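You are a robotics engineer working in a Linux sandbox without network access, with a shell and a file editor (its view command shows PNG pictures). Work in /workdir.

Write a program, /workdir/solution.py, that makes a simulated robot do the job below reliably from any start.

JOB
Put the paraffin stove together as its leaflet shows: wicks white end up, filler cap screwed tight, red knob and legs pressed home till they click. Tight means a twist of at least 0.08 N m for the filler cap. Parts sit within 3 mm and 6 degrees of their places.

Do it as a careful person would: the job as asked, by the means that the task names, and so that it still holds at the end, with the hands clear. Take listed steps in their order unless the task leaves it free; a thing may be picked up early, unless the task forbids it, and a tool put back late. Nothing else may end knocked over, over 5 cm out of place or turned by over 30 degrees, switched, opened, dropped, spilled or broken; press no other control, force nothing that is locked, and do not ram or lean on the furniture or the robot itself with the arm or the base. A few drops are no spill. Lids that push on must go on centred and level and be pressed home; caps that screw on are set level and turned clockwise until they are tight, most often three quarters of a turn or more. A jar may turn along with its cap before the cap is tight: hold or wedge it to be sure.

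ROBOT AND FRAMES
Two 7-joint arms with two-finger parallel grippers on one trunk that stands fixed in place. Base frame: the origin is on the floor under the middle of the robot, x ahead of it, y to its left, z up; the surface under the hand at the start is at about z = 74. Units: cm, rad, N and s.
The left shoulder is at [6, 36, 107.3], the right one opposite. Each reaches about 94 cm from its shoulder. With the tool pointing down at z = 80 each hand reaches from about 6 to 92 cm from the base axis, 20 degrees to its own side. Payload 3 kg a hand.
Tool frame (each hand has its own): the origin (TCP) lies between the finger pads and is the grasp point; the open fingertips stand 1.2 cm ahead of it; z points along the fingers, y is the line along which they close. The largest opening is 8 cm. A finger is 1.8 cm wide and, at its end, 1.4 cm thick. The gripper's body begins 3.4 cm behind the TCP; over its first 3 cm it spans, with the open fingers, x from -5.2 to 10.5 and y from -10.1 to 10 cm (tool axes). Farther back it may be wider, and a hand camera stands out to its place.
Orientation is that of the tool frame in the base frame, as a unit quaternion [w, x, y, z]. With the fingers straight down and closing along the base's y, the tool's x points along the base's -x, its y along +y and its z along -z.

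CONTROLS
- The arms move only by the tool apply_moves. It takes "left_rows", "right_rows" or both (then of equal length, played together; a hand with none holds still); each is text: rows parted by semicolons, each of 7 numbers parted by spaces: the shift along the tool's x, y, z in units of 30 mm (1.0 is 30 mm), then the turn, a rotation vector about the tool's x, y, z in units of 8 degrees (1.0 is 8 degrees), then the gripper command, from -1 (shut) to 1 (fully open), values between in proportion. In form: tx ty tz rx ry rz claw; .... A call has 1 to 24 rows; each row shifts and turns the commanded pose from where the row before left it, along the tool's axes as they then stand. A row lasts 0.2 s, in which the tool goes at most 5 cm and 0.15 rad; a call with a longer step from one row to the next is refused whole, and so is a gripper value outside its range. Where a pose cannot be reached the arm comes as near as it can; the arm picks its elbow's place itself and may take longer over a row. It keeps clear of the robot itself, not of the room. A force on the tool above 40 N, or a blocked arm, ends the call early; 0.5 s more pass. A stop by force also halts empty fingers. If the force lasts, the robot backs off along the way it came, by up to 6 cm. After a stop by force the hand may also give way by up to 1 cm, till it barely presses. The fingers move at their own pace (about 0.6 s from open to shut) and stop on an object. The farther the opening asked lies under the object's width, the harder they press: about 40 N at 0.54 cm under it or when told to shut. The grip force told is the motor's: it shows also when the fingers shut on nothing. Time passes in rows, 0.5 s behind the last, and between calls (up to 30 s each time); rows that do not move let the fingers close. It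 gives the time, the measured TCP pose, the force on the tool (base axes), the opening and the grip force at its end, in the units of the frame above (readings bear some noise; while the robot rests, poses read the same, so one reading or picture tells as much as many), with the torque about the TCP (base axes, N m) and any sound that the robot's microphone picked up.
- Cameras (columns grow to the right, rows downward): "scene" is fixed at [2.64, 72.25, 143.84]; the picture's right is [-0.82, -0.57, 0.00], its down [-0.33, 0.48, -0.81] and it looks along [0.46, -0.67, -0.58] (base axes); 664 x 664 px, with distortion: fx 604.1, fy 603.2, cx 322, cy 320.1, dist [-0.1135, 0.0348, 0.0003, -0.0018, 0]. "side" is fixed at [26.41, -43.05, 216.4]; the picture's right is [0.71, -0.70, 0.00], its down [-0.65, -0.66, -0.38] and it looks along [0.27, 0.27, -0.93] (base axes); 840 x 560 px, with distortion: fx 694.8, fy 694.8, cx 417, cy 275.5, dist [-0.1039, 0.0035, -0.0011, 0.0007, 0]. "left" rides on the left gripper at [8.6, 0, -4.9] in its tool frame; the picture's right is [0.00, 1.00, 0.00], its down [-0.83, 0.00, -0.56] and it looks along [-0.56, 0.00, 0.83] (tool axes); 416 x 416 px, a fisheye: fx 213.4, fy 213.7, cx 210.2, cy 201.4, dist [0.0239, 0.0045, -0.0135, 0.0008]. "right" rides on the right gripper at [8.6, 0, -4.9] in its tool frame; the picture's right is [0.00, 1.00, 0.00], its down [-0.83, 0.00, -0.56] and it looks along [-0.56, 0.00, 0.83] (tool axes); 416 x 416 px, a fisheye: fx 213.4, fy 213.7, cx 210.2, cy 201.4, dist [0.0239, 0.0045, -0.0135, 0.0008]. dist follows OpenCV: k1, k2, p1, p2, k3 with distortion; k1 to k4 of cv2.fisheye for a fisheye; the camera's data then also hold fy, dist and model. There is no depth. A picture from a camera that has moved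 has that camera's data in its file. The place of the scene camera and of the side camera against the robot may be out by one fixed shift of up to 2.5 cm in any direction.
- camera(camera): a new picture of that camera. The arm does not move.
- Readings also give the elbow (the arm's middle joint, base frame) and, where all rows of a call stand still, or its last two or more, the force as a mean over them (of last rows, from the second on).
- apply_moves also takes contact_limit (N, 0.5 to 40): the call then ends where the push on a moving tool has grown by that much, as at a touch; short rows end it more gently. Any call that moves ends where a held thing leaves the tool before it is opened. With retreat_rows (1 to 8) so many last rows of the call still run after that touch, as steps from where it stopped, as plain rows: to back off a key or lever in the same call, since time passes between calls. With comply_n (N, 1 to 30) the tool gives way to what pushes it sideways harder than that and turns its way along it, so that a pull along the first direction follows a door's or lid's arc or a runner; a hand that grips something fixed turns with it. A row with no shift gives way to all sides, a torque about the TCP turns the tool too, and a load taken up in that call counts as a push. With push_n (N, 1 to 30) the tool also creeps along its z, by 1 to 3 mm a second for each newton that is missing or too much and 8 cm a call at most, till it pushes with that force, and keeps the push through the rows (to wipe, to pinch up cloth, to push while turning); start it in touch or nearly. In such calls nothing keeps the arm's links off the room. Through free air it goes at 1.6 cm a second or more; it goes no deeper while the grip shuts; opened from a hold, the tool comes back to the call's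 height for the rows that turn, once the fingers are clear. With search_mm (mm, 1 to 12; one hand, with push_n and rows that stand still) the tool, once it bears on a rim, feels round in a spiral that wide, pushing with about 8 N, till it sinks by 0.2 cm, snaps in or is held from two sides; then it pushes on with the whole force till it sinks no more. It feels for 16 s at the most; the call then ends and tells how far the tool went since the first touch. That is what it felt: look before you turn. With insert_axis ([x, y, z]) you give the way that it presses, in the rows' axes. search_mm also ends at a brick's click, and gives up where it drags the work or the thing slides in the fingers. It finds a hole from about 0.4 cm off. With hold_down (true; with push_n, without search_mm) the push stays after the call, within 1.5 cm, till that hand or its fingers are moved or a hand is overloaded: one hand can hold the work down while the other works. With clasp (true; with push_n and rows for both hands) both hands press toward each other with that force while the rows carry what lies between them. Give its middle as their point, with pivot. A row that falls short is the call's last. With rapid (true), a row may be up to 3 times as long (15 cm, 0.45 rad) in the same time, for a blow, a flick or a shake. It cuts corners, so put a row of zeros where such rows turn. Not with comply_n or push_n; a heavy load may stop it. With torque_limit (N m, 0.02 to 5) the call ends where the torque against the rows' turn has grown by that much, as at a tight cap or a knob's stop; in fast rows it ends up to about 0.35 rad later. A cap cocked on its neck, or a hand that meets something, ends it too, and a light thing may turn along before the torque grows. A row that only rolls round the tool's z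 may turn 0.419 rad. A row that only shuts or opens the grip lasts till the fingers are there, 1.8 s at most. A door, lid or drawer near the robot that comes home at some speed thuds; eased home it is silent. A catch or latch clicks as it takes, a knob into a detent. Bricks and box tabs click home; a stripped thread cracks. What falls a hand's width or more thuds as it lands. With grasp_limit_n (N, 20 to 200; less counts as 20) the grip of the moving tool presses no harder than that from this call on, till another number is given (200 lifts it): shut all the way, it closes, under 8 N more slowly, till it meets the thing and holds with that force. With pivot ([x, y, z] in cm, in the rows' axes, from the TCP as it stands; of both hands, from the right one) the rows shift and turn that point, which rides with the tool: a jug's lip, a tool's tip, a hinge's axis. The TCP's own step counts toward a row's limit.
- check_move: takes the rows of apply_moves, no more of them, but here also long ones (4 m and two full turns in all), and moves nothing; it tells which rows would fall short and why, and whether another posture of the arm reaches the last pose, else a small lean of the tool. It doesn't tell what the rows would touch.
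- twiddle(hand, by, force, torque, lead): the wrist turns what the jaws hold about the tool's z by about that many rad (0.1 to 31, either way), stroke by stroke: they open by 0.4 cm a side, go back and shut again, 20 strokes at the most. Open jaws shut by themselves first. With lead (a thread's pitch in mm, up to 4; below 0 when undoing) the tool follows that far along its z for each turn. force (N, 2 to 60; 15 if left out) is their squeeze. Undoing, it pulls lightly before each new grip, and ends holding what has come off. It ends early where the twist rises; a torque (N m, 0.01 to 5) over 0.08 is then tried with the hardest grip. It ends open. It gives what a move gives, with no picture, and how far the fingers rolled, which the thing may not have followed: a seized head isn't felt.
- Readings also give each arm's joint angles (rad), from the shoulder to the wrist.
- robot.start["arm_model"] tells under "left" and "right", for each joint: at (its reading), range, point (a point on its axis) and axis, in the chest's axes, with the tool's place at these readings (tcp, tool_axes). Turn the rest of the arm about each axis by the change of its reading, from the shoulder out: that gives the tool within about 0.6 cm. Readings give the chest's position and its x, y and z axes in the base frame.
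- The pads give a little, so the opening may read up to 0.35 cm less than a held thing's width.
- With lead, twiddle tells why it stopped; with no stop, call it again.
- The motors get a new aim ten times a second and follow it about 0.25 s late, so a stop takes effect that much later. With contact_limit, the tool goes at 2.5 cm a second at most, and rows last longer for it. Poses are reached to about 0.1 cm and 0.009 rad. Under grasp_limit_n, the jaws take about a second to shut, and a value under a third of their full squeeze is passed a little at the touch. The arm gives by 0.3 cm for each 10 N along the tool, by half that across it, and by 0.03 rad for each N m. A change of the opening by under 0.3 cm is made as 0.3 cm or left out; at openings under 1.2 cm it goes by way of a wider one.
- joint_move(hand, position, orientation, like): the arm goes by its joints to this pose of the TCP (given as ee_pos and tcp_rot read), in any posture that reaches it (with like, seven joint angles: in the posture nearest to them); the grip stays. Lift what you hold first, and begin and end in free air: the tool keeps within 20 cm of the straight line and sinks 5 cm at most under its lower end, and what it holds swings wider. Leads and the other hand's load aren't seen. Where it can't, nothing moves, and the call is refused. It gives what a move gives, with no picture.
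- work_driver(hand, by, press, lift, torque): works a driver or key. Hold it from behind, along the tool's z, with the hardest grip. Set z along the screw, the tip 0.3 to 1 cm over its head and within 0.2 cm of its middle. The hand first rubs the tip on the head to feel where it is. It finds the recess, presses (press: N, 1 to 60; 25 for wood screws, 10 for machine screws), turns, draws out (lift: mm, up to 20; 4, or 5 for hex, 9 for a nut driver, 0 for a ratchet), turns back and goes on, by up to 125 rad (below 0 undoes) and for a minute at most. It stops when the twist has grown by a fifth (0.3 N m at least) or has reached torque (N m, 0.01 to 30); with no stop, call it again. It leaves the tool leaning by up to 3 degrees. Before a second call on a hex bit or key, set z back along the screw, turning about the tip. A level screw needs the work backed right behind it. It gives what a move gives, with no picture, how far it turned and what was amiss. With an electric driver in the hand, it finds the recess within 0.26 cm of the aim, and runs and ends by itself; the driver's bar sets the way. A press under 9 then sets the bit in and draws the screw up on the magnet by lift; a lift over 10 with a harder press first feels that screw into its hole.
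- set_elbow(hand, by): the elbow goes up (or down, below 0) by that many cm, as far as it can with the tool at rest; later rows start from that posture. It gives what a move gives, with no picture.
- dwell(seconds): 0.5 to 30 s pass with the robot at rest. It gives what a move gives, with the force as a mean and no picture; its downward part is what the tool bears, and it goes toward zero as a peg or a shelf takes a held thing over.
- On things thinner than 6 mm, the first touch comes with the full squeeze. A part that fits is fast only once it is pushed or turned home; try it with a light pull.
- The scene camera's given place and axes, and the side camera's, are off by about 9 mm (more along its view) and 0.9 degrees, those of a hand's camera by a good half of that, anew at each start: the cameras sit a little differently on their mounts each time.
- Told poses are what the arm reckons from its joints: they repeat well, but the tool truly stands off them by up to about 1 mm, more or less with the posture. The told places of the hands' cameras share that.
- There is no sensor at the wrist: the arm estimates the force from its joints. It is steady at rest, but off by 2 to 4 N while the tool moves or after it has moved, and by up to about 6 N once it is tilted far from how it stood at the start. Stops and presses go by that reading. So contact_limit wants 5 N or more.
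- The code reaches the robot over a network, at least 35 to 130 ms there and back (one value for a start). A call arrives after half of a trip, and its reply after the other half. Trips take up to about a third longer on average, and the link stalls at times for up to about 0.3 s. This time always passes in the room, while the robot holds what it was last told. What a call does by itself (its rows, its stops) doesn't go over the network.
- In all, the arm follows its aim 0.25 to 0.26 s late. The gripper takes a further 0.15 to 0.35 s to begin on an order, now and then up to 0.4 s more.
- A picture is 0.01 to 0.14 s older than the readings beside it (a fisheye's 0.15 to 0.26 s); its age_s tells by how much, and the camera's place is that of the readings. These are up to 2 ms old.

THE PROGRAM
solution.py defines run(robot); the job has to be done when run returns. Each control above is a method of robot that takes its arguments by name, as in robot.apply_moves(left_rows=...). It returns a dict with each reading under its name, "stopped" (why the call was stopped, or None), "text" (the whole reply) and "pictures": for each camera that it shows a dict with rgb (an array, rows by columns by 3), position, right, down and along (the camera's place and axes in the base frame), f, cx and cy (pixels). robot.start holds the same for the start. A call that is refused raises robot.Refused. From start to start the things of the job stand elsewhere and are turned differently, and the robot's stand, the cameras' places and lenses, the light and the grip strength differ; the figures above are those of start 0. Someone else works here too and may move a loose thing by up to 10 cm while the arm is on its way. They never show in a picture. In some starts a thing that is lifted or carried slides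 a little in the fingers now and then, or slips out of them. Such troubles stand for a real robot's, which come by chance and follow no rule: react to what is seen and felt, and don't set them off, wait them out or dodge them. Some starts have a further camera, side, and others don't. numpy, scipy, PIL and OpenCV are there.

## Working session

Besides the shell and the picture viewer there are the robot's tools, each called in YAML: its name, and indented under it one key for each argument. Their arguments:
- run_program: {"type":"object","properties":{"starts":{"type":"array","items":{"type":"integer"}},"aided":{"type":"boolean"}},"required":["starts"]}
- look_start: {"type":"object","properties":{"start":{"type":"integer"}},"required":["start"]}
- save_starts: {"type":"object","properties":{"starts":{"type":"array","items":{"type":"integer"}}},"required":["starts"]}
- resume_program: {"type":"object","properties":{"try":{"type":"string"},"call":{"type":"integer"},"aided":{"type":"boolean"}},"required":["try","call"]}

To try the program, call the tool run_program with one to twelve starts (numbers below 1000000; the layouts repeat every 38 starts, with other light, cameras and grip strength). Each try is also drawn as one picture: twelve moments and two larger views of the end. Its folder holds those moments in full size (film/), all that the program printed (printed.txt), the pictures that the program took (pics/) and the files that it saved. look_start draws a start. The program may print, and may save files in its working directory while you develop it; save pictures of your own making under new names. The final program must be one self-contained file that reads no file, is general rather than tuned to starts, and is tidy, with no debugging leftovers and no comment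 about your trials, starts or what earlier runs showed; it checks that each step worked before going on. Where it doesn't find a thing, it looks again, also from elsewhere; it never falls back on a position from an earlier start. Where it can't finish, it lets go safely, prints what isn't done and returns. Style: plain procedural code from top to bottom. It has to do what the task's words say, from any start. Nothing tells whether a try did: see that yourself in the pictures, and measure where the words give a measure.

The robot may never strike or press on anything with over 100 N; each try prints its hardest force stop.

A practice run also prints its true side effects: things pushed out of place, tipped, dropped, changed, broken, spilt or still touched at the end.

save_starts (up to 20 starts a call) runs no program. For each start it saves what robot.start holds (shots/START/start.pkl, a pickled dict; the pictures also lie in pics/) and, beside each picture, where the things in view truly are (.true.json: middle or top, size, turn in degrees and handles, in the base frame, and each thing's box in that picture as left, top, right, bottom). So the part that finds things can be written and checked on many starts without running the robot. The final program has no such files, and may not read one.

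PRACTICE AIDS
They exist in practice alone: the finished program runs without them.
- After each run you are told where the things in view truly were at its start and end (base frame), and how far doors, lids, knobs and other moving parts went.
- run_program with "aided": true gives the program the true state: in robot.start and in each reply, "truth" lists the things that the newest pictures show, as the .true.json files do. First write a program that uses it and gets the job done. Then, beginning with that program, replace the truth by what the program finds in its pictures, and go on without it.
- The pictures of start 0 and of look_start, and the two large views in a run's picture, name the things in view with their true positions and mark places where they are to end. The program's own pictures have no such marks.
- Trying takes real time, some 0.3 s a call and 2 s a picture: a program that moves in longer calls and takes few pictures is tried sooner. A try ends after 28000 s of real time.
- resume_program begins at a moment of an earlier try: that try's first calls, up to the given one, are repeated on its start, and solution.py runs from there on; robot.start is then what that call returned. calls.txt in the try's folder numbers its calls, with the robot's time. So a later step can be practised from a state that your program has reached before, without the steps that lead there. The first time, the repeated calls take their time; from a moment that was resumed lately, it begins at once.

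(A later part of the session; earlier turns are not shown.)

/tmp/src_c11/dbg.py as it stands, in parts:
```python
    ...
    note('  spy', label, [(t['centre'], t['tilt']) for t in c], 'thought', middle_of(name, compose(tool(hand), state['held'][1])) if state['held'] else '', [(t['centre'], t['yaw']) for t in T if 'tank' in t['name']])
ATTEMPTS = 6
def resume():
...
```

run_program:
  starts: [2025,2026,2027,2028,2029,2030,2031,2032,2033,2034,2035,2036]

```text
start 2025: the program ran to its end; ended at 1262 s after 603 calls; force stops 0; side effects: none; picture: runs/058_start2025/film.png
truly, at the start (base frame, cm): stove tank middle [54.5, 9.8, 79.1], turned -91.0 degrees; wick middle [45.1, -7.5, 77.5], turned -91.0 degrees; wick middle [45.0, -11.5, 77.5], turned -91.0 degrees; wick middle [45.0, -15.5, 77.5], turned -91.0 degrees; wick middle [44.9, -19.5, 77.5], turned -91.0 degrees; wick middle [50.1, -7.6, 77.5], turned -91.0 degrees; wick middle [50.0, -11.6, 77.5], turned -91.0 degrees; wick middle [50.0, -15.6, 77.5], turned -91.0 degrees; heat shield middle [56.7, -32.2, 80.0], turned -91.0 degrees; wick middle [49.9, -19.6, 77.5], turned -91.0 degrees; inner flame sleeve middle [40.8, -39.4, 76.8], turned 177.0 degrees; outer flame sleeve middle [64.0, -12.8, 79.3], turned 160.0 degrees; pan support middle [72.0, 41.4, 76.6], turned 76.0 degrees; stove leg middle [46.7, 43.5, 81.5], turned -91.0 degrees; stove leg middle [46.6, 38.0, 81.5], turned -91.0 degrees; filler cap middle [44.0, 32.3, 76.1], turned -71.0 degrees
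truly, at the end (base frame, cm): stove tank middle [54.6, 9.7, 79.1], turned -91.0 degrees; wick middle [53.1, 13.4, 83.9], turned 18.0 degrees; wick middle [51.0, 11.3, 83.9], turned -105.0 degrees; wick middle [50.9, 8.3, 83.9], turned -68.0 degrees; wick middle [53.0, 6.1, 83.9], turned -29.0 degrees; wick middle [56.2, 13.3, 83.9], turned -110.0 degrees; wick middle [58.2, 11.2, 83.9], turned -41.0 degrees; wick middle [58.2, 8.2, 83.9], turned -60.0 degrees; heat shield middle [54.6, 9.7, 86.3], turned -54.0 degrees; wick middle [56.0, 6.1, 83.9], turned -80.0 degrees; inner flame sleeve middle [54.6, 9.7, 85.9], turned 180.0 degrees; outer flame sleeve middle [54.6, 9.7, 85.7], turned 172.0 degrees; pan support middle [54.6, 9.8, 92.9], turned 29.0 degrees; stove leg middle [45.4, 9.9, 86.7], turned -48.0 degrees; stove leg middle [59.3, 17.6, 86.7], turned -150.0 degrees; filler cap middle [47.9, 2.1, 81.3], turned -107.0 degrees
The stove is put together.

start 2026: the program ran to its end; ended at 3249 s after 1412 calls; force stops 0; side effects: none; picture: runs/058_start2026/film.png
truly, at the start (base frame, cm): stove tank middle [51.3, 5.2, 79.1], turned -88.0 degrees; wick middle [42.9, -12.6, 77.5], turned -88.0 degrees; wick middle [43.0, -16.6, 77.5], turned -88.0 degrees; wick middle [43.1, -20.6, 77.5], turned -88.0 degrees; wick middle [43.3, -24.6, 77.5], turned -88.0 degrees; wick middle [47.9, -12.5, 77.5], turned -88.0 degrees; wick middle [48.0, -16.5, 77.5], turned -88.0 degrees; wick middle [48.1, -20.5, 77.5], turned -88.0 degrees; heat shield middle [66.0, -37.7, 79.8], turned 40.0 degrees; wick middle [48.3, -24.5, 77.5], turned -88.0 degrees; inner flame sleeve middle [48.3, -43.5, 76.8], turned 3.0 degrees; outer flame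 sleeve middle [72.5, 7.9, 79.1], turned 15.0 degrees; pan support middle [55.5, 45.9, 76.6], turned 3.0 degrees; stove leg middle [41.7, 38.4, 81.5], turned -88.0 degrees; stove leg middle [41.9, 32.9, 81.5], turned -88.0 degrees; filler cap middle [39.7, 27.7, 76.1], turned -88.0 degrees
truly, at the end (base frame, cm): stove tank middle [51.3, 5.1, 79.1], turned -88.0 degrees; wick middle [49.7, 8.7, 83.9], turned 4.0 degrees; wick middle [47.7, 6.5, 83.9], turned -47.0 degrees; wick middle [47.8, 3.5, 83.9], turned -71.0 degrees; wick middle [50.0, 1.5, 83.9], turned -32.0 degrees; wick middle [52.7, 8.8, 83.9], turned -62.0 degrees; wick middle [54.9, 6.7, 83.9], turned -71.0 degrees; wick middle [55.0, 3.8, 83.9], turned -48.0 degrees; heat shield middle [51.3, 5.1, 86.3], turned 75.0 degrees; wick middle [52.9, 1.6, 83.9], turned -56.0 degrees; inner flame sleeve middle [51.3, 5.1, 85.9], turned -108.0 degrees; outer flame sleeve middle [51.4, 5.2, 85.7], turned 5.0 degrees; pan support middle [51.3, 5.1, 93.0], turned -88.0 degrees; stove leg middle [42.1, 4.9, 86.7], turned -50.0 degrees; stove leg middle [55.7, 13.2, 86.7], turned -147.0 degrees; filler cap middle [45.0, -2.9, 81.3], turned -143.0 degrees
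Trying again: the filler cap is not where it was
Trying again: the inner sleeve does not go into its place
Trying again: the inner sleeve does not go into its place
Trying again: the inner sleeve does not go into its place
Trying again: the inner sleeve does not go into its place
Trying again: the inner sleeve does not go into its place
The stove is put together.

start 2027: the program ran to its end; ended at 1276 s after 608 calls; force stops 0; side effects: none; picture: runs/058_start2027/film.png
truly, at the start (base frame, cm): stove tank middle [44.9, 10.4, 79.1], turned -90.0 degrees; wick middle [35.8, -7.1, 77.5], turned -90.0 degrees; wick middle [35.8, -11.1, 77.5], turned -90.0 degrees; wick middle [35.8, -15.1, 77.5], turned -90.0 degrees; wick middle [35.7, -19.1, 77.5], turned -90.0 degrees; wick middle [40.8, -7.1, 77.5], turned -90.0 degrees; wick middle [40.8, -11.1, 77.5], turned -90.0 degrees; wick middle [40.8, -15.1, 77.5], turned -90.0 degrees; heat shield middle [61.8, -32.3, 79.5], turned -48.0 degrees; wick middle [40.7, -19.1, 77.5], turned -90.0 degrees; inner flame sleeve middle [40.5, -25.1, 79.5], turned 162.0 degrees; outer flame sleeve middle [50.3, -11.5, 79.3], turned 23.0 degrees; pan support middle [60.1, 46.3, 76.5], turned 106.0 degrees; stove leg middle [36.6, 43.9, 81.5], turned -90.0 degrees; stove leg middle [36.5, 38.4, 81.5], turned -90.0 degrees; filler cap middle [35.6, 27.0, 76.1], turned -120.0 degrees
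truly, at the end (base frame, cm): stove tank middle [44.9, 10.3, 79.1], turned -90.0 degrees; wick middle [43.4, 13.9, 83.9], turned 9.0 degrees; wick middle [41.2, 11.8, 83.9], turned -49.0 degrees; wick middle [41.2, 8.8, 83.9], turned -61.0 degrees; wick middle [43.3, 6.7, 83.9], turned -34.0 degrees; wick middle [46.4, 13.9, 83.9], turned -105.0 degrees; wick middle [48.5, 11.7, 83.9], turned -20.0 degrees; wick middle [48.5, 8.8, 83.9], turned -55.0 degrees; heat shield middle [44.8, 10.3, 86.3], turned -12.0 degrees; wick middle [46.3, 6.7, 83.9], turned -71.0 degrees; inner flame sleeve middle [44.9, 10.3, 85.9], turned -175.0 degrees; outer flame sleeve middle [44.9, 10.3, 85.7], turned 63.0 degrees; pan support middle [44.8, 10.3, 93.0], turned 30.0 degrees; stove leg middle [35.7, 10.4, 86.7], turned -57.0 degrees; stove leg middle [49.5, 18.2, 86.7], turned -157.0 degrees; filler cap middle [38.2, 2.5, 81.4], turned -17.0 degrees
The stove is put together.

start 2028: the program ran to its end; ended at 1354 s after 634 calls; force stops 0; side effects: none; picture: runs/058_start2028/film.png
truly, at the start (base frame, cm): stove tank middle [61.0, 3.1, 79.1], turned -90.0 degrees; wick middle [52.2, -14.4, 77.5], turned -90.0 degrees; wick middle [52.2, -18.4, 77.5], turned -90.0 degrees; wick middle [52.2, -22.4, 77.5], turned -90.0 degrees; wick middle [52.3, -26.4, 77.5], turned -90.0 degrees; wick middle [57.2, -14.4, 77.5], turned -90.0 degrees; wick middle [57.2, -18.4, 77.5], turned -90.0 degrees; wick middle [57.2, -22.4, 77.5], turned -90.0 degrees; heat shield middle [77.4, -32.6, 80.0], turned -114.0 degrees; wick middle [57.3, -26.4, 77.5], turned -90.0 degrees; inner flame sleeve middle [58.7, -36.5, 79.5], turned -172.0 degrees; outer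 flame sleeve middle [74.7, -15.3, 79.3], turned -90.0 degrees; pan support middle [68.8, 29.4, 76.6], turned -13.0 degrees; stove leg middle [52.3, 36.6, 81.5], turned -90.0 degrees; stove leg middle [52.3, 31.1, 81.5], turned -90.0 degrees; filler cap middle [62.5, 47.6, 75.5], turned -1.0 degrees
truly, at the end (base frame, cm): stove tank middle [61.1, 3.1, 79.1], turned -89.0 degrees; wick middle [59.6, 6.6, 83.9], turned -129.0 degrees; wick middle [57.5, 4.5, 83.9], turned -72.0 degrees; wick middle [57.6, 1.6, 83.9], turned -99.0 degrees; wick middle [59.7, -0.5, 83.9], turned -19.0 degrees; wick middle [62.6, 6.7, 83.9], turned -78.0 degrees; wick middle [64.7, 4.6, 83.9], turned -61.0 degrees; wick middle [64.8, 1.6, 83.9], turned -99.0 degrees; heat shield middle [61.1, 3.1, 86.3], turned -96.0 degrees; wick middle [62.7, -0.5, 83.9], turned -59.0 degrees; inner flame sleeve middle [61.2, 3.1, 85.9], turned -138.0 degrees; outer flame sleeve middle [61.1, 3.1, 85.7], turned -77.0 degrees; pan support middle [61.1, 3.0, 93.0], turned -89.0 degrees; stove leg middle [51.9, 2.9, 86.7], turned -43.0 degrees; stove leg middle [65.6, 11.1, 86.7], turned -151.0 degrees; filler cap middle [54.7, -4.8, 81.4], turned 79.0 degrees
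The stove is put together.

start 2029: the program ran to its end; ended at 1784 s after 831 calls; force stops 0; side effects: none; picture: runs/058_start2029/film.png
truly, at the start (base frame, cm): stove tank middle [67.9, 6.5, 79.1], turned -88.0 degrees; wick middle [59.6, -11.4, 77.5], turned -88.0 degrees; wick middle [59.8, -15.4, 77.5], turned -88.0 degrees; wick middle [59.9, -19.4, 77.5], turned -88.0 degrees; wick middle [60.1, -23.4, 77.5], turned -88.0 degrees; wick middle [64.6, -11.2, 77.5], turned -88.0 degrees; wick middle [64.8, -15.2, 77.5], turned -88.0 degrees; wick middle [64.9, -19.2, 77.5], turned -88.0 degrees; heat shield middle [84.0, -27.4, 80.0], turned -91.0 degrees; wick middle [65.1, -23.2, 77.5], turned -88.0 degrees; inner flame sleeve middle [60.3, -35.3, 79.5], turned -22.0 degrees; outer flame sleeve middle [82.1, -11.5, 79.3], turned -88.0 degrees; pan support middle [80.0, 34.2, 76.6], turned -85.0 degrees; stove leg middle [58.0, 39.6, 81.5], turned -88.0 degrees; stove leg middle [58.2, 34.1, 81.5], turned -88.0 degrees; filler cap middle [52.2, 39.1, 75.5], turned -84.0 degrees
truly, at the end (base frame, cm): stove tank middle [68.0, 6.4, 79.1], turned -87.0 degrees; wick middle [66.3, 9.9, 83.9], turned -116.0 degrees; wick middle [64.3, 7.7, 83.9], turned -77.0 degrees; wick middle [69.3, 10.1, 83.9], turned -71.0 degrees; wick middle [71.5, 8.0, 83.9], turned -99.0 degrees; wick middle [71.6, 5.1, 83.9], turned -77.0 degrees; heat shield middle [68.0, 6.4, 86.3], turned -70.0 degrees; wick middle [69.6, 2.8, 83.9], turned -43.0 degrees; inner flame sleeve middle [68.0, 6.4, 85.9], turned 18.0 degrees; outer flame sleeve middle [68.0, 6.4, 85.7], turned -89.0 degrees; pan support middle [68.0, 6.4, 92.9], turned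 -87.0 degrees; stove leg middle [58.8, 6.0, 86.7], turned -41.0 degrees; stove leg middle [72.2, 14.6, 86.7], turned -140.0 degrees; filler cap middle [61.8, -1.7, 81.3], turned 172.0 degrees; stove leg middle [72.9, -1.3, 86.7], turned -117.0 degrees; red knob middle [61.0, 13.9, 81.8], turned 14.0 degrees
Trying again: the filler cap is not where it was
Trying again: the filler cap is not where it was
Trying again: the red knob is not where it was
The stove is put together.

start 2030: the program ran to its end; ended at 1319 s after 609 calls; force stops 0; side effects: none; picture: runs/058_start2030/film.png
truly, at the start (base frame, cm): stove tank middle [50.6, -3.2, 79.1], turned -93.0 degrees; wick middle [40.6, -20.2, 77.5], turned -93.0 degrees; wick middle [40.4, -24.2, 77.5], turned -93.0 degrees; wick middle [40.2, -28.2, 77.5], turned -93.0 degrees; wick middle [40.0, -32.2, 77.5], turned -93.0 degrees; wick middle [45.6, -20.5, 77.5], turned -93.0 degrees; wick middle [45.4, -24.4, 77.5], turned -93.0 degrees; wick middle [45.2, -28.4, 77.5], turned -93.0 degrees; heat shield middle [64.0, -44.5, 79.7], turned 30.0 degrees; wick middle [45.0, -32.4, 77.5], turned -93.0 degrees; inner flame sleeve middle [46.6, -41.1, 79.5], turned 117.0 degrees; outer flame sleeve middle [63.1, -22.4, 79.3], turned -93.0 degrees; pan support middle [64.3, 30.0, 76.6], turned -68.0 degrees; stove leg middle [43.9, 30.7, 81.5], turned -93.0 degrees; stove leg middle [43.6, 25.2, 81.5], turned -93.0 degrees; filler cap middle [54.4, 12.4, 76.1], turned -47.0 degrees
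truly, at the end (base frame, cm): stove tank middle [50.6, -3.2, 79.1], turned -93.0 degrees; wick middle [49.3, 0.5, 83.9], turned -10.0 degrees; wick middle [47.0, -1.5, 83.9], turned -58.0 degrees; wick middle [46.9, -4.5, 83.9], turned -78.0 degrees; wick middle [48.9, -6.7, 83.9], turned -24.0 degrees; wick middle [52.3, 0.3, 83.9], turned -76.0 degrees; wick middle [54.2, -1.9, 83.9], turned -72.0 degrees; wick middle [54.1, -4.9, 83.9], turned -66.0 degrees; heat shield middle [50.5, -3.2, 86.3], turned 72.0 degrees; wick middle [51.8, -6.9, 83.9], turned -68.0 degrees; inner flame sleeve middle [50.6, -3.2, 85.9], turned 162.0 degrees; outer flame sleeve middle [50.6, -3.2, 85.7], turned -80.0 degrees; pan support middle [50.6, -3.2, 92.9], turned -93.0 degrees; stove leg middle [41.4, -2.7, 86.7], turned 153.0 degrees; stove leg middle [55.6, 4.5, 86.7], turned -145.0 degrees; filler cap middle [43.6, -10.6, 81.3], turned -38.0 degrees
The stove is put together.

start 2031: the program ran to its end; ended at 1355 s after 632 calls; force stops 0; side effects: none; picture: runs/058_start2031/film.png
truly, at the start (base frame, cm): stove tank middle [74.2, -7.5, 79.1], turned 90.0 degrees; wick middle [57.9, -26.8, 77.5], turned -89.0 degrees; wick middle [58.0, -30.8, 77.5], turned -89.0 degrees; wick middle [58.0, -34.8, 77.5], turned -89.0 degrees; wick middle [58.1, -38.8, 77.5], turned -89.0 degrees; wick middle [62.9, -26.7, 77.5], turned -89.0 degrees; wick middle [63.0, -30.7, 77.5], turned -89.0 degrees; wick middle [63.0, -34.7, 77.5], turned -89.0 degrees; heat shield middle [78.1, -50.3, 79.9], turned 98.0 degrees; wick middle [63.1, -38.7, 77.5], turned -89.0 degrees; inner flame sleeve middle [69.8, -34.2, 79.5], turned 34.0 degrees; outer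 flame sleeve middle [84.5, -31.1, 79.3], turned -57.0 degrees; pan support middle [77.0, 22.9, 76.6], turned -178.0 degrees; stove leg middle [57.5, 24.2, 81.5], turned -89.0 degrees; stove leg middle [57.6, 18.7, 81.5], turned -89.0 degrees; filler cap middle [57.9, 14.7, 76.1], turned 23.0 degrees
truly, at the end (base frame, cm): stove tank middle [71.9, -4.9, 79.1], turned 100.0 degrees; wick middle [69.8, -1.6, 83.9], turned -67.0 degrees; wick middle [68.1, -4.1, 83.9], turned -61.0 degrees; wick middle [68.6, -7.0, 83.9], turned -65.0 degrees; wick middle [71.0, -8.7, 83.9], turned -120.0 degrees; wick middle [72.7, -1.1, 83.9], turned -98.0 degrees; wick middle [75.2, -2.8, 83.9], turned -70.0 degrees; wick middle [75.7, -5.7, 83.9], turned -114.0 degrees; heat shield middle [71.8, -4.9, 86.3], turned 120.0 degrees; wick middle [74.0, -8.2, 83.9], turned -100.0 degrees; inner flame sleeve middle [71.9, -4.9, 85.9], turned 40.0 degrees; outer flame sleeve middle [71.9, -4.9, 85.7], turned -45.0 degrees; pan support middle [71.9, -4.9, 92.9], turned 100.0 degrees; stove leg middle [80.9, -3.3, 86.7], turned -165.0 degrees; stove leg middle [65.9, 2.1, 86.7], turned -85.0 degrees; filler cap middle [77.0, 3.9, 81.3], turned -21.0 degrees
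The stove is put together.

start 2032: the program ran to its end; ended at 1327 s after 632 calls; force stops 0; side effects: none; picture: runs/058_start2032/film.png
truly, at the start (base frame, cm): stove tank middle [58.4, -1.7, 79.1], turned -93.0 degrees; wick middle [48.5, -18.7, 77.5], turned -93.0 degrees; wick middle [48.3, -22.7, 77.5], turned -93.0 degrees; wick middle [48.1, -26.7, 77.5], turned -93.0 degrees; wick middle [47.9, -30.7, 77.5], turned -93.0 degrees; wick middle [53.5, -19.0, 77.5], turned -93.0 degrees; wick middle [53.3, -23.0, 77.5], turned -93.0 degrees; wick middle [53.1, -27.0, 77.5], turned -93.0 degrees; heat shield middle [69.6, -42.5, 80.0], turned 132.0 degrees; wick middle [52.9, -31.0, 77.5], turned -93.0 degrees; inner flame sleeve middle [54.8, -37.5, 79.5], turned 6.0 degrees; outer flame sleeve middle [70.9, -20.9, 79.3], turned -93.0 degrees; pan support middle [71.0, 35.3, 76.6], turned 26.0 degrees; stove leg middle [51.7, 32.2, 81.5], turned -93.0 degrees; stove leg middle [51.4, 26.7, 81.5], turned -93.0 degrees; filler cap middle [47.1, 27.6, 76.1], turned -100.0 degrees
truly, at the end (base frame, cm): stove tank middle [58.4, -1.8, 79.1], turned -93.0 degrees; wick middle [57.1, 1.9, 83.9], turned -128.0 degrees; wick middle [54.8, -0.1, 83.9], turned -100.0 degrees; wick middle [54.6, -3.1, 83.9], turned -79.0 degrees; wick middle [56.7, -5.3, 83.9], turned 48.0 degrees; wick middle [60.0, 1.8, 83.9], turned -83.0 degrees; wick middle [62.0, -0.5, 83.9], turned -65.0 degrees; wick middle [61.8, -3.5, 83.9], turned -77.0 degrees; heat shield middle [58.3, -1.8, 86.3], turned 167.0 degrees; wick middle [59.6, -5.5, 83.9], turned -140.0 degrees; inner flame sleeve middle [58.4, -1.8, 85.9], turned 56.0 degrees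; outer flame sleeve middle [58.4, -1.8, 85.7], turned -76.0 degrees; pan support middle [58.4, -1.8, 92.9], turned 27.0 degrees; stove leg middle [49.2, -1.2, 86.7], turned -52.0 degrees; stove leg middle [63.4, 5.9, 86.7], turned -145.0 degrees; filler cap middle [51.3, -9.2, 81.3], turned -33.0 degrees
The stove is put together.

start 2033: the program ran to its end; ended at 1390 s after 644 calls; force stops 0; side effects: none; picture: runs/058_start2033/film.png
truly, at the start (base frame, cm): stove tank middle [52.6, 1.9, 79.1], turned -91.0 degrees; wick middle [43.4, -15.5, 77.5], turned -91.0 degrees; wick middle [43.4, -19.5, 77.5], turned -91.0 degrees; wick middle [43.3, -23.5, 77.5], turned -91.0 degrees; wick middle [43.3, -27.5, 77.5], turned -91.0 degrees; wick middle [48.4, -15.6, 77.5], turned -91.0 degrees; wick middle [48.4, -19.6, 77.5], turned -91.0 degrees; wick middle [48.3, -23.6, 77.5], turned -91.0 degrees; heat shield middle [65.0, -35.8, 80.0], turned 74.0 degrees; wick middle [48.3, -27.6, 77.5], turned -91.0 degrees; inner flame sleeve middle [47.9, -48.1, 76.8], turned 178.0 degrees; outer flame sleeve middle [65.9, -16.8, 79.3], turned -91.0 degrees; pan support middle [65.0, 32.1, 76.6], turned 30.0 degrees; stove leg middle [44.5, 35.5, 81.5], turned -91.0 degrees; stove leg middle [44.4, 30.0, 81.5], turned -91.0 degrees; filler cap middle [45.3, 46.6, 74.9], turned 180.0 degrees
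truly, at the end (base frame, cm): stove tank middle [52.7, 1.8, 79.1], turned -90.0 degrees; wick middle [51.2, 5.4, 83.9], turned 14.0 degrees; wick middle [49.1, 3.3, 83.9], turned -101.0 degrees; wick middle [49.1, 0.3, 83.9], turned -83.0 degrees; wick middle [51.2, -1.8, 83.9], turned -25.0 degrees; wick middle [54.2, 5.4, 83.9], turned -76.0 degrees; wick middle [56.3, 3.3, 83.9], turned -73.0 degrees; wick middle [56.3, 0.3, 83.9], turned -63.0 degrees; heat shield middle [52.7, 1.8, 86.3], turned 109.0 degrees; wick middle [54.2, -1.8, 83.9], turned -42.0 degrees; inner flame sleeve middle [52.8, 1.8, 85.9], turned -110.0 degrees; outer flame sleeve middle [52.7, 1.8, 85.7], turned -76.0 degrees; pan support middle [52.7, 1.8, 92.9], turned -90.0 degrees; stove leg middle [43.5, 1.9, 86.7], turned -43.0 degrees; stove leg middle [57.3, 9.8, 86.7], turned -151.0 degrees; filler cap middle [46.1, -6.0, 81.3], turned -53.0 degrees
Trying again: the pan support is not where it was
The stove is put together.

start 2034: the program ran to its end; ended at 1249 s after 620 calls; force stops 0; side effects: none; picture: runs/058_start2034/film.png
truly, at the start (base frame, cm): stove tank middle [65.5, -10.6, 79.1], turned -93.0 degrees; wick middle [55.5, -27.5, 77.5], turned -93.0 degrees; wick middle [55.3, -31.5, 77.5], turned -93.0 degrees; wick middle [55.1, -35.5, 77.5], turned -93.0 degrees; wick middle [54.9, -39.5, 77.5], turned -93.0 degrees; wick middle [60.5, -27.8, 77.5], turned -93.0 degrees; wick middle [60.3, -31.8, 77.5], turned -93.0 degrees; wick middle [60.1, -35.8, 77.5], turned -93.0 degrees; heat shield middle [77.9, -47.7, 80.0], turned -13.0 degrees; wick middle [59.9, -39.8, 77.5], turned -93.0 degrees; inner flame sleeve middle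 [52.2, -48.6, 79.5], turned -152.0 degrees; outer flame sleeve middle [86.1, -25.8, 79.1], turned 104.0 degrees; pan support middle [77.5, 19.8, 76.6], turned -76.0 degrees; stove leg middle [58.9, 23.3, 81.5], turned -93.0 degrees; stove leg middle [58.6, 17.9, 81.5], turned -93.0 degrees; filler cap middle [52.5, 10.0, 75.6], turned 176.0 degrees
truly, at the end (base frame, cm): stove tank middle [65.5, -10.6, 79.1], turned -93.0 degrees; wick middle [64.3, -6.9, 83.9], turned -113.0 degrees; wick middle [62.1, -8.9, 83.9], turned -81.0 degrees; wick middle [61.8, -11.9, 83.9], turned -75.0 degrees; wick middle [63.9, -14.1, 83.9], turned 18.0 degrees; wick middle [67.2, -7.1, 83.9], turned -67.0 degrees; wick middle [69.2, -9.3, 83.9], turned -46.0 degrees; wick middle [69.0, -12.3, 83.9], turned -69.0 degrees; heat shield middle [65.5, -10.7, 86.3], turned 11.0 degrees; wick middle [66.9, -14.3, 83.9], turned -38.0 degrees; inner flame sleeve middle [65.6, -10.6, 85.9], turned -113.0 degrees; outer flame sleeve middle [65.6, -10.6, 85.7], turned 135.0 degrees; pan support middle [65.5, -10.6, 92.9], turned -93.0 degrees; stove leg middle [56.4, -10.1, 86.7], turned -50.0 degrees; stove leg middle [70.6, -2.9, 86.7], turned -147.0 degrees; filler cap middle [58.6, -18.1, 81.4], turned -143.0 degrees
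The stove is put together.

start 2035: the program ran to its end; ended at 1186 s after 570 calls; force stops 0; side effects: none; picture: runs/058_start2035/film.png
truly, at the start (base frame, cm): stove tank middle [59.6, 1.0, 79.1], turned -90.0 degrees; wick middle [50.7, -16.6, 77.5], turned -90.0 degrees; wick middle [50.7, -20.6, 77.5], turned -90.0 degrees; wick middle [50.8, -24.6, 77.5], turned -90.0 degrees; wick middle [50.8, -28.6, 77.5], turned -90.0 degrees; wick middle [55.7, -16.6, 77.5], turned -90.0 degrees; wick middle [55.7, -20.6, 77.5], turned -90.0 degrees; wick middle [55.8, -24.6, 77.5], turned -90.0 degrees; heat shield middle [76.5, -34.2, 80.0], turned -66.0 degrees; wick middle [55.8, -28.6, 77.5], turned -90.0 degrees; inner flame sleeve middle [51.0, -41.8, 79.5], turned 38.0 degrees; outer flame sleeve middle [81.7, -16.4, 79.0], turned -93.0 degrees; pan support middle [67.3, 41.0, 76.6], turned 110.0 degrees; stove leg middle [50.8, 34.4, 81.5], turned -90.0 degrees; stove leg middle [50.9, 28.9, 81.5], turned -90.0 degrees; filler cap middle [49.8, 47.2, 74.9], turned 108.0 degrees
truly, at the end (base frame, cm): stove tank middle [59.6, 1.0, 79.1], turned -90.0 degrees; wick middle [58.1, 4.6, 83.9], turned -118.0 degrees; wick middle [56.0, 2.4, 83.9], turned -81.0 degrees; wick middle [56.0, -0.5, 83.9], turned -64.0 degrees; wick middle [58.1, -2.7, 83.9], turned 0.0 degrees; wick middle [61.0, 4.6, 83.9], turned -81.0 degrees; wick middle [63.2, 2.5, 83.9], turned -58.0 degrees; wick middle [63.2, -0.5, 83.9], turned -40.0 degrees; heat shield middle [59.5, 0.9, 86.3], turned -45.0 degrees; wick middle [61.1, -2.6, 83.9], turned -53.0 degrees; inner flame sleeve middle [59.6, 1.0, 85.9], turned 76.0 degrees; outer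 flame sleeve middle [59.6, 1.0, 85.7], turned -114.0 degrees; pan support middle [59.6, 1.0, 92.9], turned 30.0 degrees; stove leg middle [50.4, 0.9, 86.7], turned -43.0 degrees; stove leg middle [64.1, 9.0, 86.7], turned -142.0 degrees; filler cap middle [53.0, -6.9, 81.4], turned 63.0 degrees
The stove is put together.

start 2036: the program ran to its end; ended at 1298 s after 625 calls; force stops 0; side effects: none; picture: runs/058_start2036/film.png
truly, at the start (base frame, cm): stove tank middle [62.1, 14.8, 79.1], turned 175.0 degrees; wick middle [41.3, -5.1, 77.5], turned -94.0 degrees; wick middle [41.0, -9.1, 77.5], turned -94.0 degrees; wick middle [40.7, -13.1, 77.5], turned -94.0 degrees; wick middle [40.5, -17.1, 77.5], turned -94.0 degrees; wick middle [46.3, -5.4, 77.5], turned -94.0 degrees; wick middle [46.0, -9.4, 77.5], turned -94.0 degrees; wick middle [45.7, -13.4, 77.5], turned -94.0 degrees; heat shield middle [66.3, -30.2, 79.6], turned 9.0 degrees; wick middle [45.4, -17.4, 77.5], turned -94.0 degrees; inner flame sleeve middle [42.5, -30.5, 79.5], turned -110.0 degrees; outer flame sleeve middle [58.7, -7.1, 79.3], turned 135.0 degrees; pan support middle [68.8, 45.9, 76.6], turned -105.0 degrees; stove leg middle [45.4, 45.7, 81.5], turned -94.0 degrees; stove leg middle [45.1, 40.3, 81.5], turned -94.0 degrees; filler cap middle [38.9, 9.2, 76.1], turned -91.0 degrees
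truly, at the end (base frame, cm): stove tank middle [62.1, 14.8, 79.1], turned 175.0 degrees; wick middle [65.8, 15.9, 83.9], turned -93.0 degrees; wick middle [58.6, 16.6, 83.9], turned -84.0 degrees; wick middle [58.4, 13.6, 83.9], turned -55.0 degrees; wick middle [60.2, 11.3, 83.9], turned -31.0 degrees; wick middle [63.9, 18.2, 83.9], turned -113.0 degrees; wick middle [60.9, 18.5, 83.9], turned -16.0 degrees; wick middle [65.5, 12.9, 83.9], turned -55.0 degrees; heat shield middle [62.0, 14.7, 86.3], turned 44.0 degrees; wick middle [63.2, 11.1, 83.9], turned -85.0 degrees; inner flame sleeve middle [62.1, 14.8, 85.9], turned -81.0 degrees; outer flame sleeve middle [62.1, 14.8, 85.7], turned 146.0 degrees; pan support middle [62.1, 14.8, 92.9], turned 175.0 degrees; stove leg middle [69.6, 9.4, 86.7], turned -84.0 degrees; stove leg middle [62.9, 23.9, 86.7], turned -119.0 degrees; filler cap middle [54.9, 22.0, 81.4], turned 41.0 degrees
Trying again: the leg has slipped out of the fingers
The stove is put together.
```

```bash
cd /workdir; cmp solution.py /tmp/final_058.py && echo same; wc -l /tmp/syn1.txt; grep FAIL /tmp/syn1.txt | cut -c1-170; pgrep -f syn.py | head -2; ls runs/058_start2026/pics | wc -l; ls runs/058_start2026/pics | sed -n '150,156p'; ls runs/058_start2026/film
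```

```text
same
122 /tmp/syn1.txt
62 B [66. 11.] T [62. 11.] -92 FAIL:filler cap0:@[49. 45.],t1.6,d44 31s
76 B [72.  8.] T [68.  8.] -88 fill:r. FAIL:red knob0:@[52. 35.],t1.6,d46 FAIL:outer sleeve0:@[90. -4.],t0.2,d90 40s
109 B [68. 10.] T [65. 10.] -92 FAIL:filler cap0:@[51. 44.],t1.6,d46 14s
120 B [49. -4.] T [58.  1.] -88 FAIL:red knob0:@[30. 31.],t1.6,d24 18s
716
1150_left.png
1166_left.json
1166_left.png
1167_left.json
1167_left.png
1169_left.json
1169_left.png
00_0s.png
01_55s.png
02_158s.png
03_255s.png
04_528s.png
05_804s.png
06_1100s.png
07_1358s.png
08_1873s.png
09_2307s.png
10_2988s.png
11_3249s.png
```

View /workdir/runs/058_start2026/film.png

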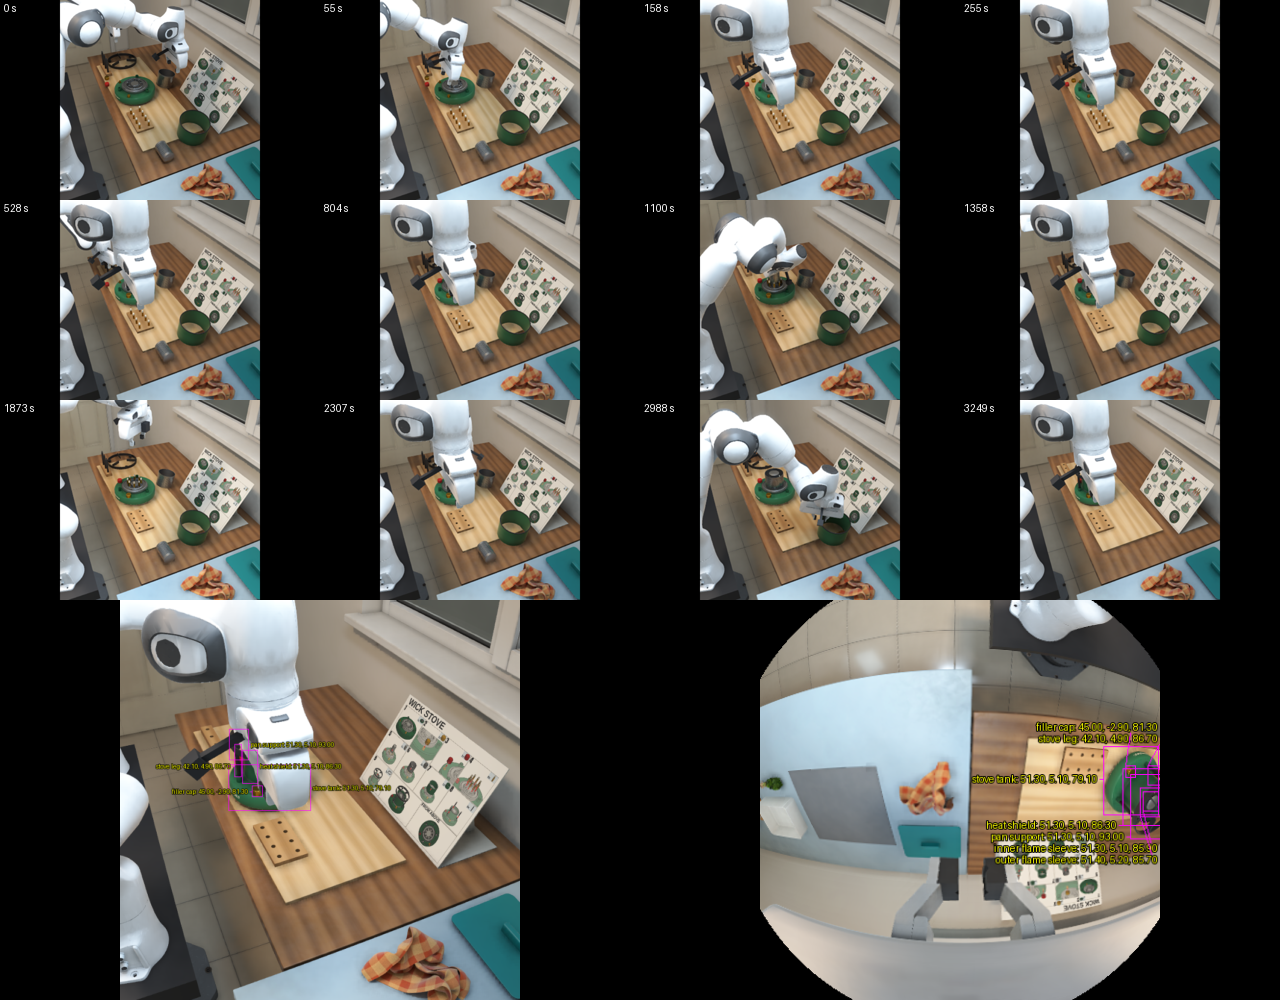

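```bash
cd /workdir; sed -i 's/^ATTEMPTS = 6/ATTEMPTS = 3/' src/dbg.py; ./build.sh dbg
```

```text
(no output)
```

run_program:
  starts: [2026,2029]
  aided: true

```text
start 2026: the program ran to its end; ended at 1965 s after 877 calls; force stops 0; side effects: none; picture: runs/059_start2026/film.png
truly, at the start (base frame, cm): stove tank middle [51.3, 5.2, 79.1], turned -88.0 degrees; wick middle [42.9, -12.6, 77.5], turned -88.0 degrees; wick middle [43.0, -16.6, 77.5], turned -88.0 degrees; wick middle [43.1, -20.6, 77.5], turned -88.0 degrees; wick middle [43.3, -24.6, 77.5], turned -88.0 degrees; wick middle [47.9, -12.5, 77.5], turned -88.0 degrees; wick middle [48.0, -16.5, 77.5], turned -88.0 degrees; wick middle [48.1, -20.5, 77.5], turned -88.0 degrees; heat shield middle [66.0, -37.7, 79.8], turned 40.0 degrees; wick middle [48.3, -24.5, 77.5], turned -88.0 degrees; inner flame sleeve middle [48.3, -43.5, 76.8], turned 3.0 degrees; outer flame sleeve middle [72.5, 7.9, 79.1], turned 15.0 degrees; pan support middle [55.5, 45.9, 76.6], turned 3.0 degrees; stove leg middle [41.7, 38.4, 81.5], turned -88.0 degrees; stove leg middle [41.9, 32.9, 81.5], turned -88.0 degrees; filler cap middle [39.7, 27.7, 76.1], turned -88.0 degrees
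truly, at the end (base frame, cm): stove tank middle [51.4, 5.1, 79.1], turned -88.0 degrees; wick middle [49.8, 8.7, 83.9], turned 7.0 degrees; wick middle [47.7, 6.5, 83.9], turned -47.0 degrees; wick middle [47.9, 3.5, 83.9], turned -69.0 degrees; wick middle [50.0, 1.5, 83.9], turned -21.0 degrees; wick middle [52.7, 8.8, 83.9], turned -65.0 degrees; wick middle [54.9, 6.8, 83.9], turned -42.0 degrees; wick middle [55.0, 3.8, 83.9], turned -47.0 degrees; heat shield middle [66.1, -37.8, 79.7], turned 40.0 degrees; wick middle [53.0, 1.6, 83.9], turned -81.0 degrees; inner flame sleeve middle [48.5, -43.8, 76.8], turned 3.0 degrees; outer flame sleeve middle [72.6, 7.9, 79.1], turned 15.0 degrees; pan support middle [55.5, 45.9, 76.6], turned 3.0 degrees; stove leg middle [41.7, 38.4, 81.5], turned -88.0 degrees; stove leg middle [41.9, 32.9, 81.5], turned -88.0 degrees; filler cap middle [45.1, -2.9, 81.3], turned 122.0 degrees
Trying again: stopped in row 5 (left hand): the held thing left the tool; the commanded pose is now the measured one
Trying again: the inner sleeve does not go into its place
Trying again: the inner sleeve does not go into its place
Trying again: the inner sleeve does not go into its place
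Stopped: too many tries have failed
Not done: inner sleeve, outer sleeve, heat shield, leg, leg, leg, pan support

start 2029: the program ran to its end; ended at 1344 s after 686 calls; force stops 0; side effects: none; picture: runs/059_start2029/film.png
truly, at the start (base frame, cm): stove tank middle [67.9, 6.5, 79.1], turned -88.0 degrees; wick middle [59.6, -11.4, 77.5], turned -88.0 degrees; wick middle [59.8, -15.4, 77.5], turned -88.0 degrees; wick middle [59.9, -19.4, 77.5], turned -88.0 degrees; wick middle [60.1, -23.4, 77.5], turned -88.0 degrees; wick middle [64.6, -11.2, 77.5], turned -88.0 degrees; wick middle [64.8, -15.2, 77.5], turned -88.0 degrees; wick middle [64.9, -19.2, 77.5], turned -88.0 degrees; heat shield middle [84.0, -27.4, 80.0], turned -91.0 degrees; wick middle [65.1, -23.2, 77.5], turned -88.0 degrees; inner flame sleeve middle [60.3, -35.3, 79.5], turned -22.0 degrees; outer flame sleeve middle [82.1, -11.5, 79.3], turned -88.0 degrees; pan support middle [80.0, 34.2, 76.6], turned -85.0 degrees; stove leg middle [58.0, 39.6, 81.5], turned -88.0 degrees; stove leg middle [58.2, 34.1, 81.5], turned -88.0 degrees; filler cap middle [52.2, 39.1, 75.5], turned -84.0 degrees
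truly, at the end (base frame, cm): stove tank middle [68.0, 6.4, 79.1], turned -87.0 degrees; wick middle [66.3, 9.9, 83.9], turned -117.0 degrees; wick middle [64.3, 7.7, 83.9], turned -76.0 degrees; wick middle [69.3, 10.1, 83.9], turned -71.0 degrees; wick middle [71.5, 8.0, 83.9], turned -55.0 degrees; wick middle [71.6, 5.1, 83.9], turned -66.0 degrees; heat shield middle [67.9, 6.4, 86.3], turned -69.0 degrees; wick middle [69.6, 2.9, 83.9], turned -57.0 degrees; inner flame sleeve middle [68.0, 6.4, 85.9], turned 15.0 degrees; outer flame sleeve middle [68.0, 6.4, 85.7], turned -82.0 degrees; pan support middle [68.0, 6.4, 92.9], turned -87.0 degrees; stove leg middle [58.8, 6.0, 86.7], turned -49.0 degrees; stove leg middle [72.2, 14.6, 86.7], turned -149.0 degrees; filler cap middle [61.8, -1.7, 81.4], turned 162.0 degrees; stove leg middle [72.9, -1.3, 86.7], turned -123.0 degrees; red knob middle [61.0, 13.9, 81.8], turned 18.0 degrees
Trying again: the filler cap is not where it was
The stove is put together.
```

```bash
cd /workdir; cp /tmp/final_058.py solution.py; awk '/checkpoint 10/{f=1} f' runs/059_start2026/log.txt | grep -v 'unwind\|spy end\| tank \[\|stock [fohprlw]' | cut -c1-230 | head -64; echo; grep -v 'unwind\|spy end\| tank \[\|stock [iohplw]' runs/059_start2029/log.txt | cut -c1-200 | head -24; grep "spy end" runs/059_start2029/log.txt | cut -c1-70 | awk '{print $5,$6,$7}' | sort | uniq -c | grep 83
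```

```text
 972 p109 checkpoint 10
 998 p112 stock inner sleeve [48.13, -39.33, 76.82] t1.57 q0.56 s0.76; [40.72, -32.16, 75.36] t0.51 q0.05 s0.49;
1010 p113 end -1 0.0 0.186 0.36
1010 p113 end -1 8.6 0.369 0.0
1020 p114 end 1 0.0 0.188 0.0
1020 p114 end 1 8.6 0.186 0.39
1020 p114 PLAN ('inner sleeve', 0) right cost 3.12 src [ 48.59 -47.45  76.82] tilt 1.57 grip [-0.57  0.    7.76] lean 0.80 yaws 1.56 1.95 stretch 34.4 49.0
1030 p115 pick inner sleeve [ 48.51 -47.37  76.82] shift [-0.08  0.08  0.  ] 0.61
1038 p115 grip 5.56
1051 p117 held [0.09 0.02 0.05] [-0.    0.01  0.  ] 0.74
1056 p117   spy over [([51.3, 5.2, 87.4], 179)] thought [51.42  5.14 87.84] [([51.3, 5.1, 79.1], -88.0)]
1058 p117 touch [-0.02  0.04  1.66]
1059 p117 search {} [0.   0.07 1.65] 
1076 p117 search {'search_mm': 4} [-0.01  0.1   1.61] the right tool went since the first touch: [0.01, 0.05, -0.03]
1086 p119 held [ 0.01  0.   -0.04] [-0.    0.01  0.  ] 0.73
1091 p119   spy over [([51.3, 5.3, 87.4], 180)] thought [51.47  5.15 87.88] [([51.3, 5.1, 79.1], -88.0)]
1092 p119 touch [0.01 0.03 1.63]
1094 p119 search {} [0.   0.03 1.61] 
1111 p119 search {'search_mm': 4} [-0.03  0.15  1.62] the right tool went since the first touch: [-0.02, 0.12, -0.01]
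1120 p121 held [ 0.03  0.   -0.01] [ 0.  0. -0.] 0.79
1126 p121   spy over [([51.5, 4.7, 87.5], 180)] thought [51.6   4.58 87.88] [([51.3, 5.1, 79.1], -88.0)]
1127 p121 touch [-0.01 -0.    1.62]
1129 p121 search {} [ 0.02 -0.02  1.6 ] 
1146 p121 search {'search_mm': 4} [0.   0.1  1.55] the right tool went since the first touch: [-0.03, 0.11, -0.02]
1155 p123 held [-0.04 -0.01 -0.04] [ 0.   -0.01 -0.  ] 0.76
1161 p123   spy over [([51.1, 5.7, 87.4], 180)] thought [51.26  5.6  87.82] [([51.3, 5.1, 79.1], -88.0)]
1162 p123 touch [0.   0.02 1.66]
1164 p123 search {} [-0.01  0.01  1.64] 
1181 p123 search {'search_mm': 4} [-0.09  0.04  1.56] the right tool went since the first touch: [-0.07, 0.07, -0.05]
1183 p123 TROUBLE (('inner sleeve', 0),) the inner sleeve does not go into its place 
1201 p123 down [0.01 0.06 0.03]
1222 p126 home [ 0.12 -0.26  0.02] 0.01 0.3 0.0
1226 p127 home [ 0.08 -0.23  0.08] 0.017 0.27 0.0
1230 p128 home [ 0.08 -0.23  0.08] 0.021 0.23 0.0
1230 p128 NOTE stray [ 0.12 -0.31  0.09] 0.021 [0.23, 0.22, 0.19, 0.26, 0.24]
1280 p138 stock inner sleeve [48.36, -39.1, 76.82] t1.57 q0.45 s0.61; [70.1, 9.86, 75.36] t0.51 q0.21 s0.41;
1337 p147 NOTE on stove inner sleeve 22917 [34.95 -7.26 88.37] 92 0.19 5.4 8.46
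1337 p147 NOTE on stove inner sleeve 22917 [32.91  2.36 86.25] 61 0.12 4.0 6.6
1337 p147 NOTE on stove inner sleeve 22917 [31.89 -5.6  79.48] 94 0.15 2.43 5.48
1372 p150 stock inner sleeve [48.26, -39.13, 76.83] t1.57 q0.58 s0.74; [53.43, -51.48, 74.0] t0.00 q0.06 s0.24;
1383 p151 end -1 0.0 0.187 0.36
1383 p151 end -1 8.6 0.273 0.0
1393 p152 end 1 0.0 0.124 0.0
1393 p152 end 1 8.6 0.185 0.43
1393 p152 PLAN ('inner sleeve', 0) right cost 4.07 src [ 48.71 -47.27  76.83] tilt 1.57 grip [0.77 0.   7.41] lean 1.30 yaws -1.54 2.30 stretch 31.9 57.3
1408 p153 pick inner sleeve [ 48.72 -47.23  76.83] shift [ 0.01  0.04 -0.  ] 0.49
1416 p153 grip 5.56
1437 p155 held [0.05 0.01 0.03] [-0.    0.03 -0.  ] 0.67
1443 p155   spy over [([51.4, 5.2, 87.4], 178)] thought [51.45  5.11 87.81] [([51.4, 5.1, 79.1], -88.0)]
1444 p155 touch [ 0.   -0.04  1.68]
1446 p155 search {} [0.01 0.07 1.63] 
1463 p155 search {'search_mm': 4} [0.03 0.18 1.57] the right tool went since the first touch: [0.02, 0.11, -0.05]
1474 p157 held [ 0.03 -0.    0.02] [-0.    0.04 -0.  ] 0.72
1479 p157   spy over [([51.3, 5.3, 87.3], 177)] thought [51.45  5.11 87.79] [([51.4, 5.1, 79.1], -88.0)]
1481 p157 touch [-0.   -0.    1.71]
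1482 p157 search {} [0.01 0.06 1.7 ] 
1499 p157 search {'search_mm': 4} [ 0.05 -0.04  1.64] the right tool went since the first touch: [0.05, -0.09, -0.06]
1510 p159 held [ 0.01  0.   -0.03] [-0.    0.01 -0.  ] 0.85
1516 p159   spy over [([51.7, 4.8, 87.4], 179)] thought [51.71  4.77 87.83] [([51.4, 5.1, 79.1], -88.0)]
1517 p159 touch [-0.07  0.01  1.68]
1519 p159 search {} [-0.03  0.06  1.66] 
1536 p159 search {'search_mm': 4} [-0.03  0.01  1.62] the right tool went since the first touch: [0.0, -0.05, -0.04]
1546 p161 held [ 0.06  0.   -0.  ] [-0.    0.01 -0.  ] 0.86
1552 p161   spy over [([51.0, 5.6, 87.1], 179)] thought [51.1   5.52 88.17] [([51.4, 5.1, 79.1], -88.0)]

  95 p20 stock filler cap [52.59, 38.91, 74.68] t0.49 q0.61 s0.81;
  95 p20 stock red knob [62.76, 21.45, 75.2] t0.00 q0.82 s0.79;
  95 p20 checkpoint 0
 121 p23 stock filler cap [52.16, 39.06, 74.0] t0.00 q0.59 s1.00;
 121 p23 PLAN ('filler cap', 0) left cost 3.17 src [52.16 39.06 74.  ] tilt 0.00 grip [-0.45  0.    1.45] lean 0.00 yaws 0.03 -2.05 stretch 38.7 58.5
 134 p24 pick filler cap [51.5  38.94 74.  ] shift [-0.66 -0.12 -0.  ] 0.24
 134 p24 TROUBLE (('filler cap', 0),) the filler cap is not where it was 
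 155 p27 home [-0.09  0.16  0.41] 0.005 0.23 0.0
 160 p28 home [-0.01  0.02  0.69] 0.001 0.19 0.0
 166 p29 home [-0.01  0.01  0.73] 0.002 0.19 0.0
 166 p29 NOTE stray [-0.01  0.01  0.73] 0.002 [0.18, 0.19, 0.14]
 210 p39 stock filler cap [51.67, 36.19, 74.0] t0.00 q0.48 s0.97;
 210 p39 stock red knob [62.75, 21.5, 75.2] t0.00 q0.76 s0.74;
 291 p51 stock filler cap [51.79, 36.24, 74.0] t0.00 q0.47 s1.00;
 291 p51 PLAN ('filler cap', 0) left cost 1.86 src [51.79 36.24 74.  ] tilt 0.00 grip [0.   0.   1.45] lean 0.00 yaws 0.13 -1.88 stretch 38.6 58.6
 304 p52 pick filler cap [51.65 36.17 74.  ] shift [-0.14 -0.07 -0.  ] 0.64
 310 p52 grip 2.9
 324 p54 held [0.1  0.01 0.08] [-0.   -0.01 -0.  ] 0.85
 329 p54   spy over [([61.7, -1.6, 83.1], 0)] thought [61.7  -1.64 83.02] [([67.9, 6.5, 79.1], -88.0)]
 331 p54 touch [-0.05 -0.04 -0.02]
 340 p56 home [-0.03 -0.05 -0.05] 0.009 0.71 0.0
 340 p56 PLAN ('tighten', 0) left lean 0 [0.  0.  1.8]
 369 p59 grip 2.87
 488 p59 screw 12.4 the twist at the wrist rose to the torque asked for [-0.02 -0.06 -0.22]
      1 [([64.3, 7.7, 83.9],
      1 [([64.4, 4.8, 83.9],
      1 [([66.2, 10.0, 83.9],
      1 [([66.6, 2.8, 83.9],
      1 [([69.3, 10.1, 83.9],
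      1 [([69.6, 2.9, 83.9],
      1 [([71.5, 8.0, 83.9],
      1 [([71.6, 5.1, 83.9],
```

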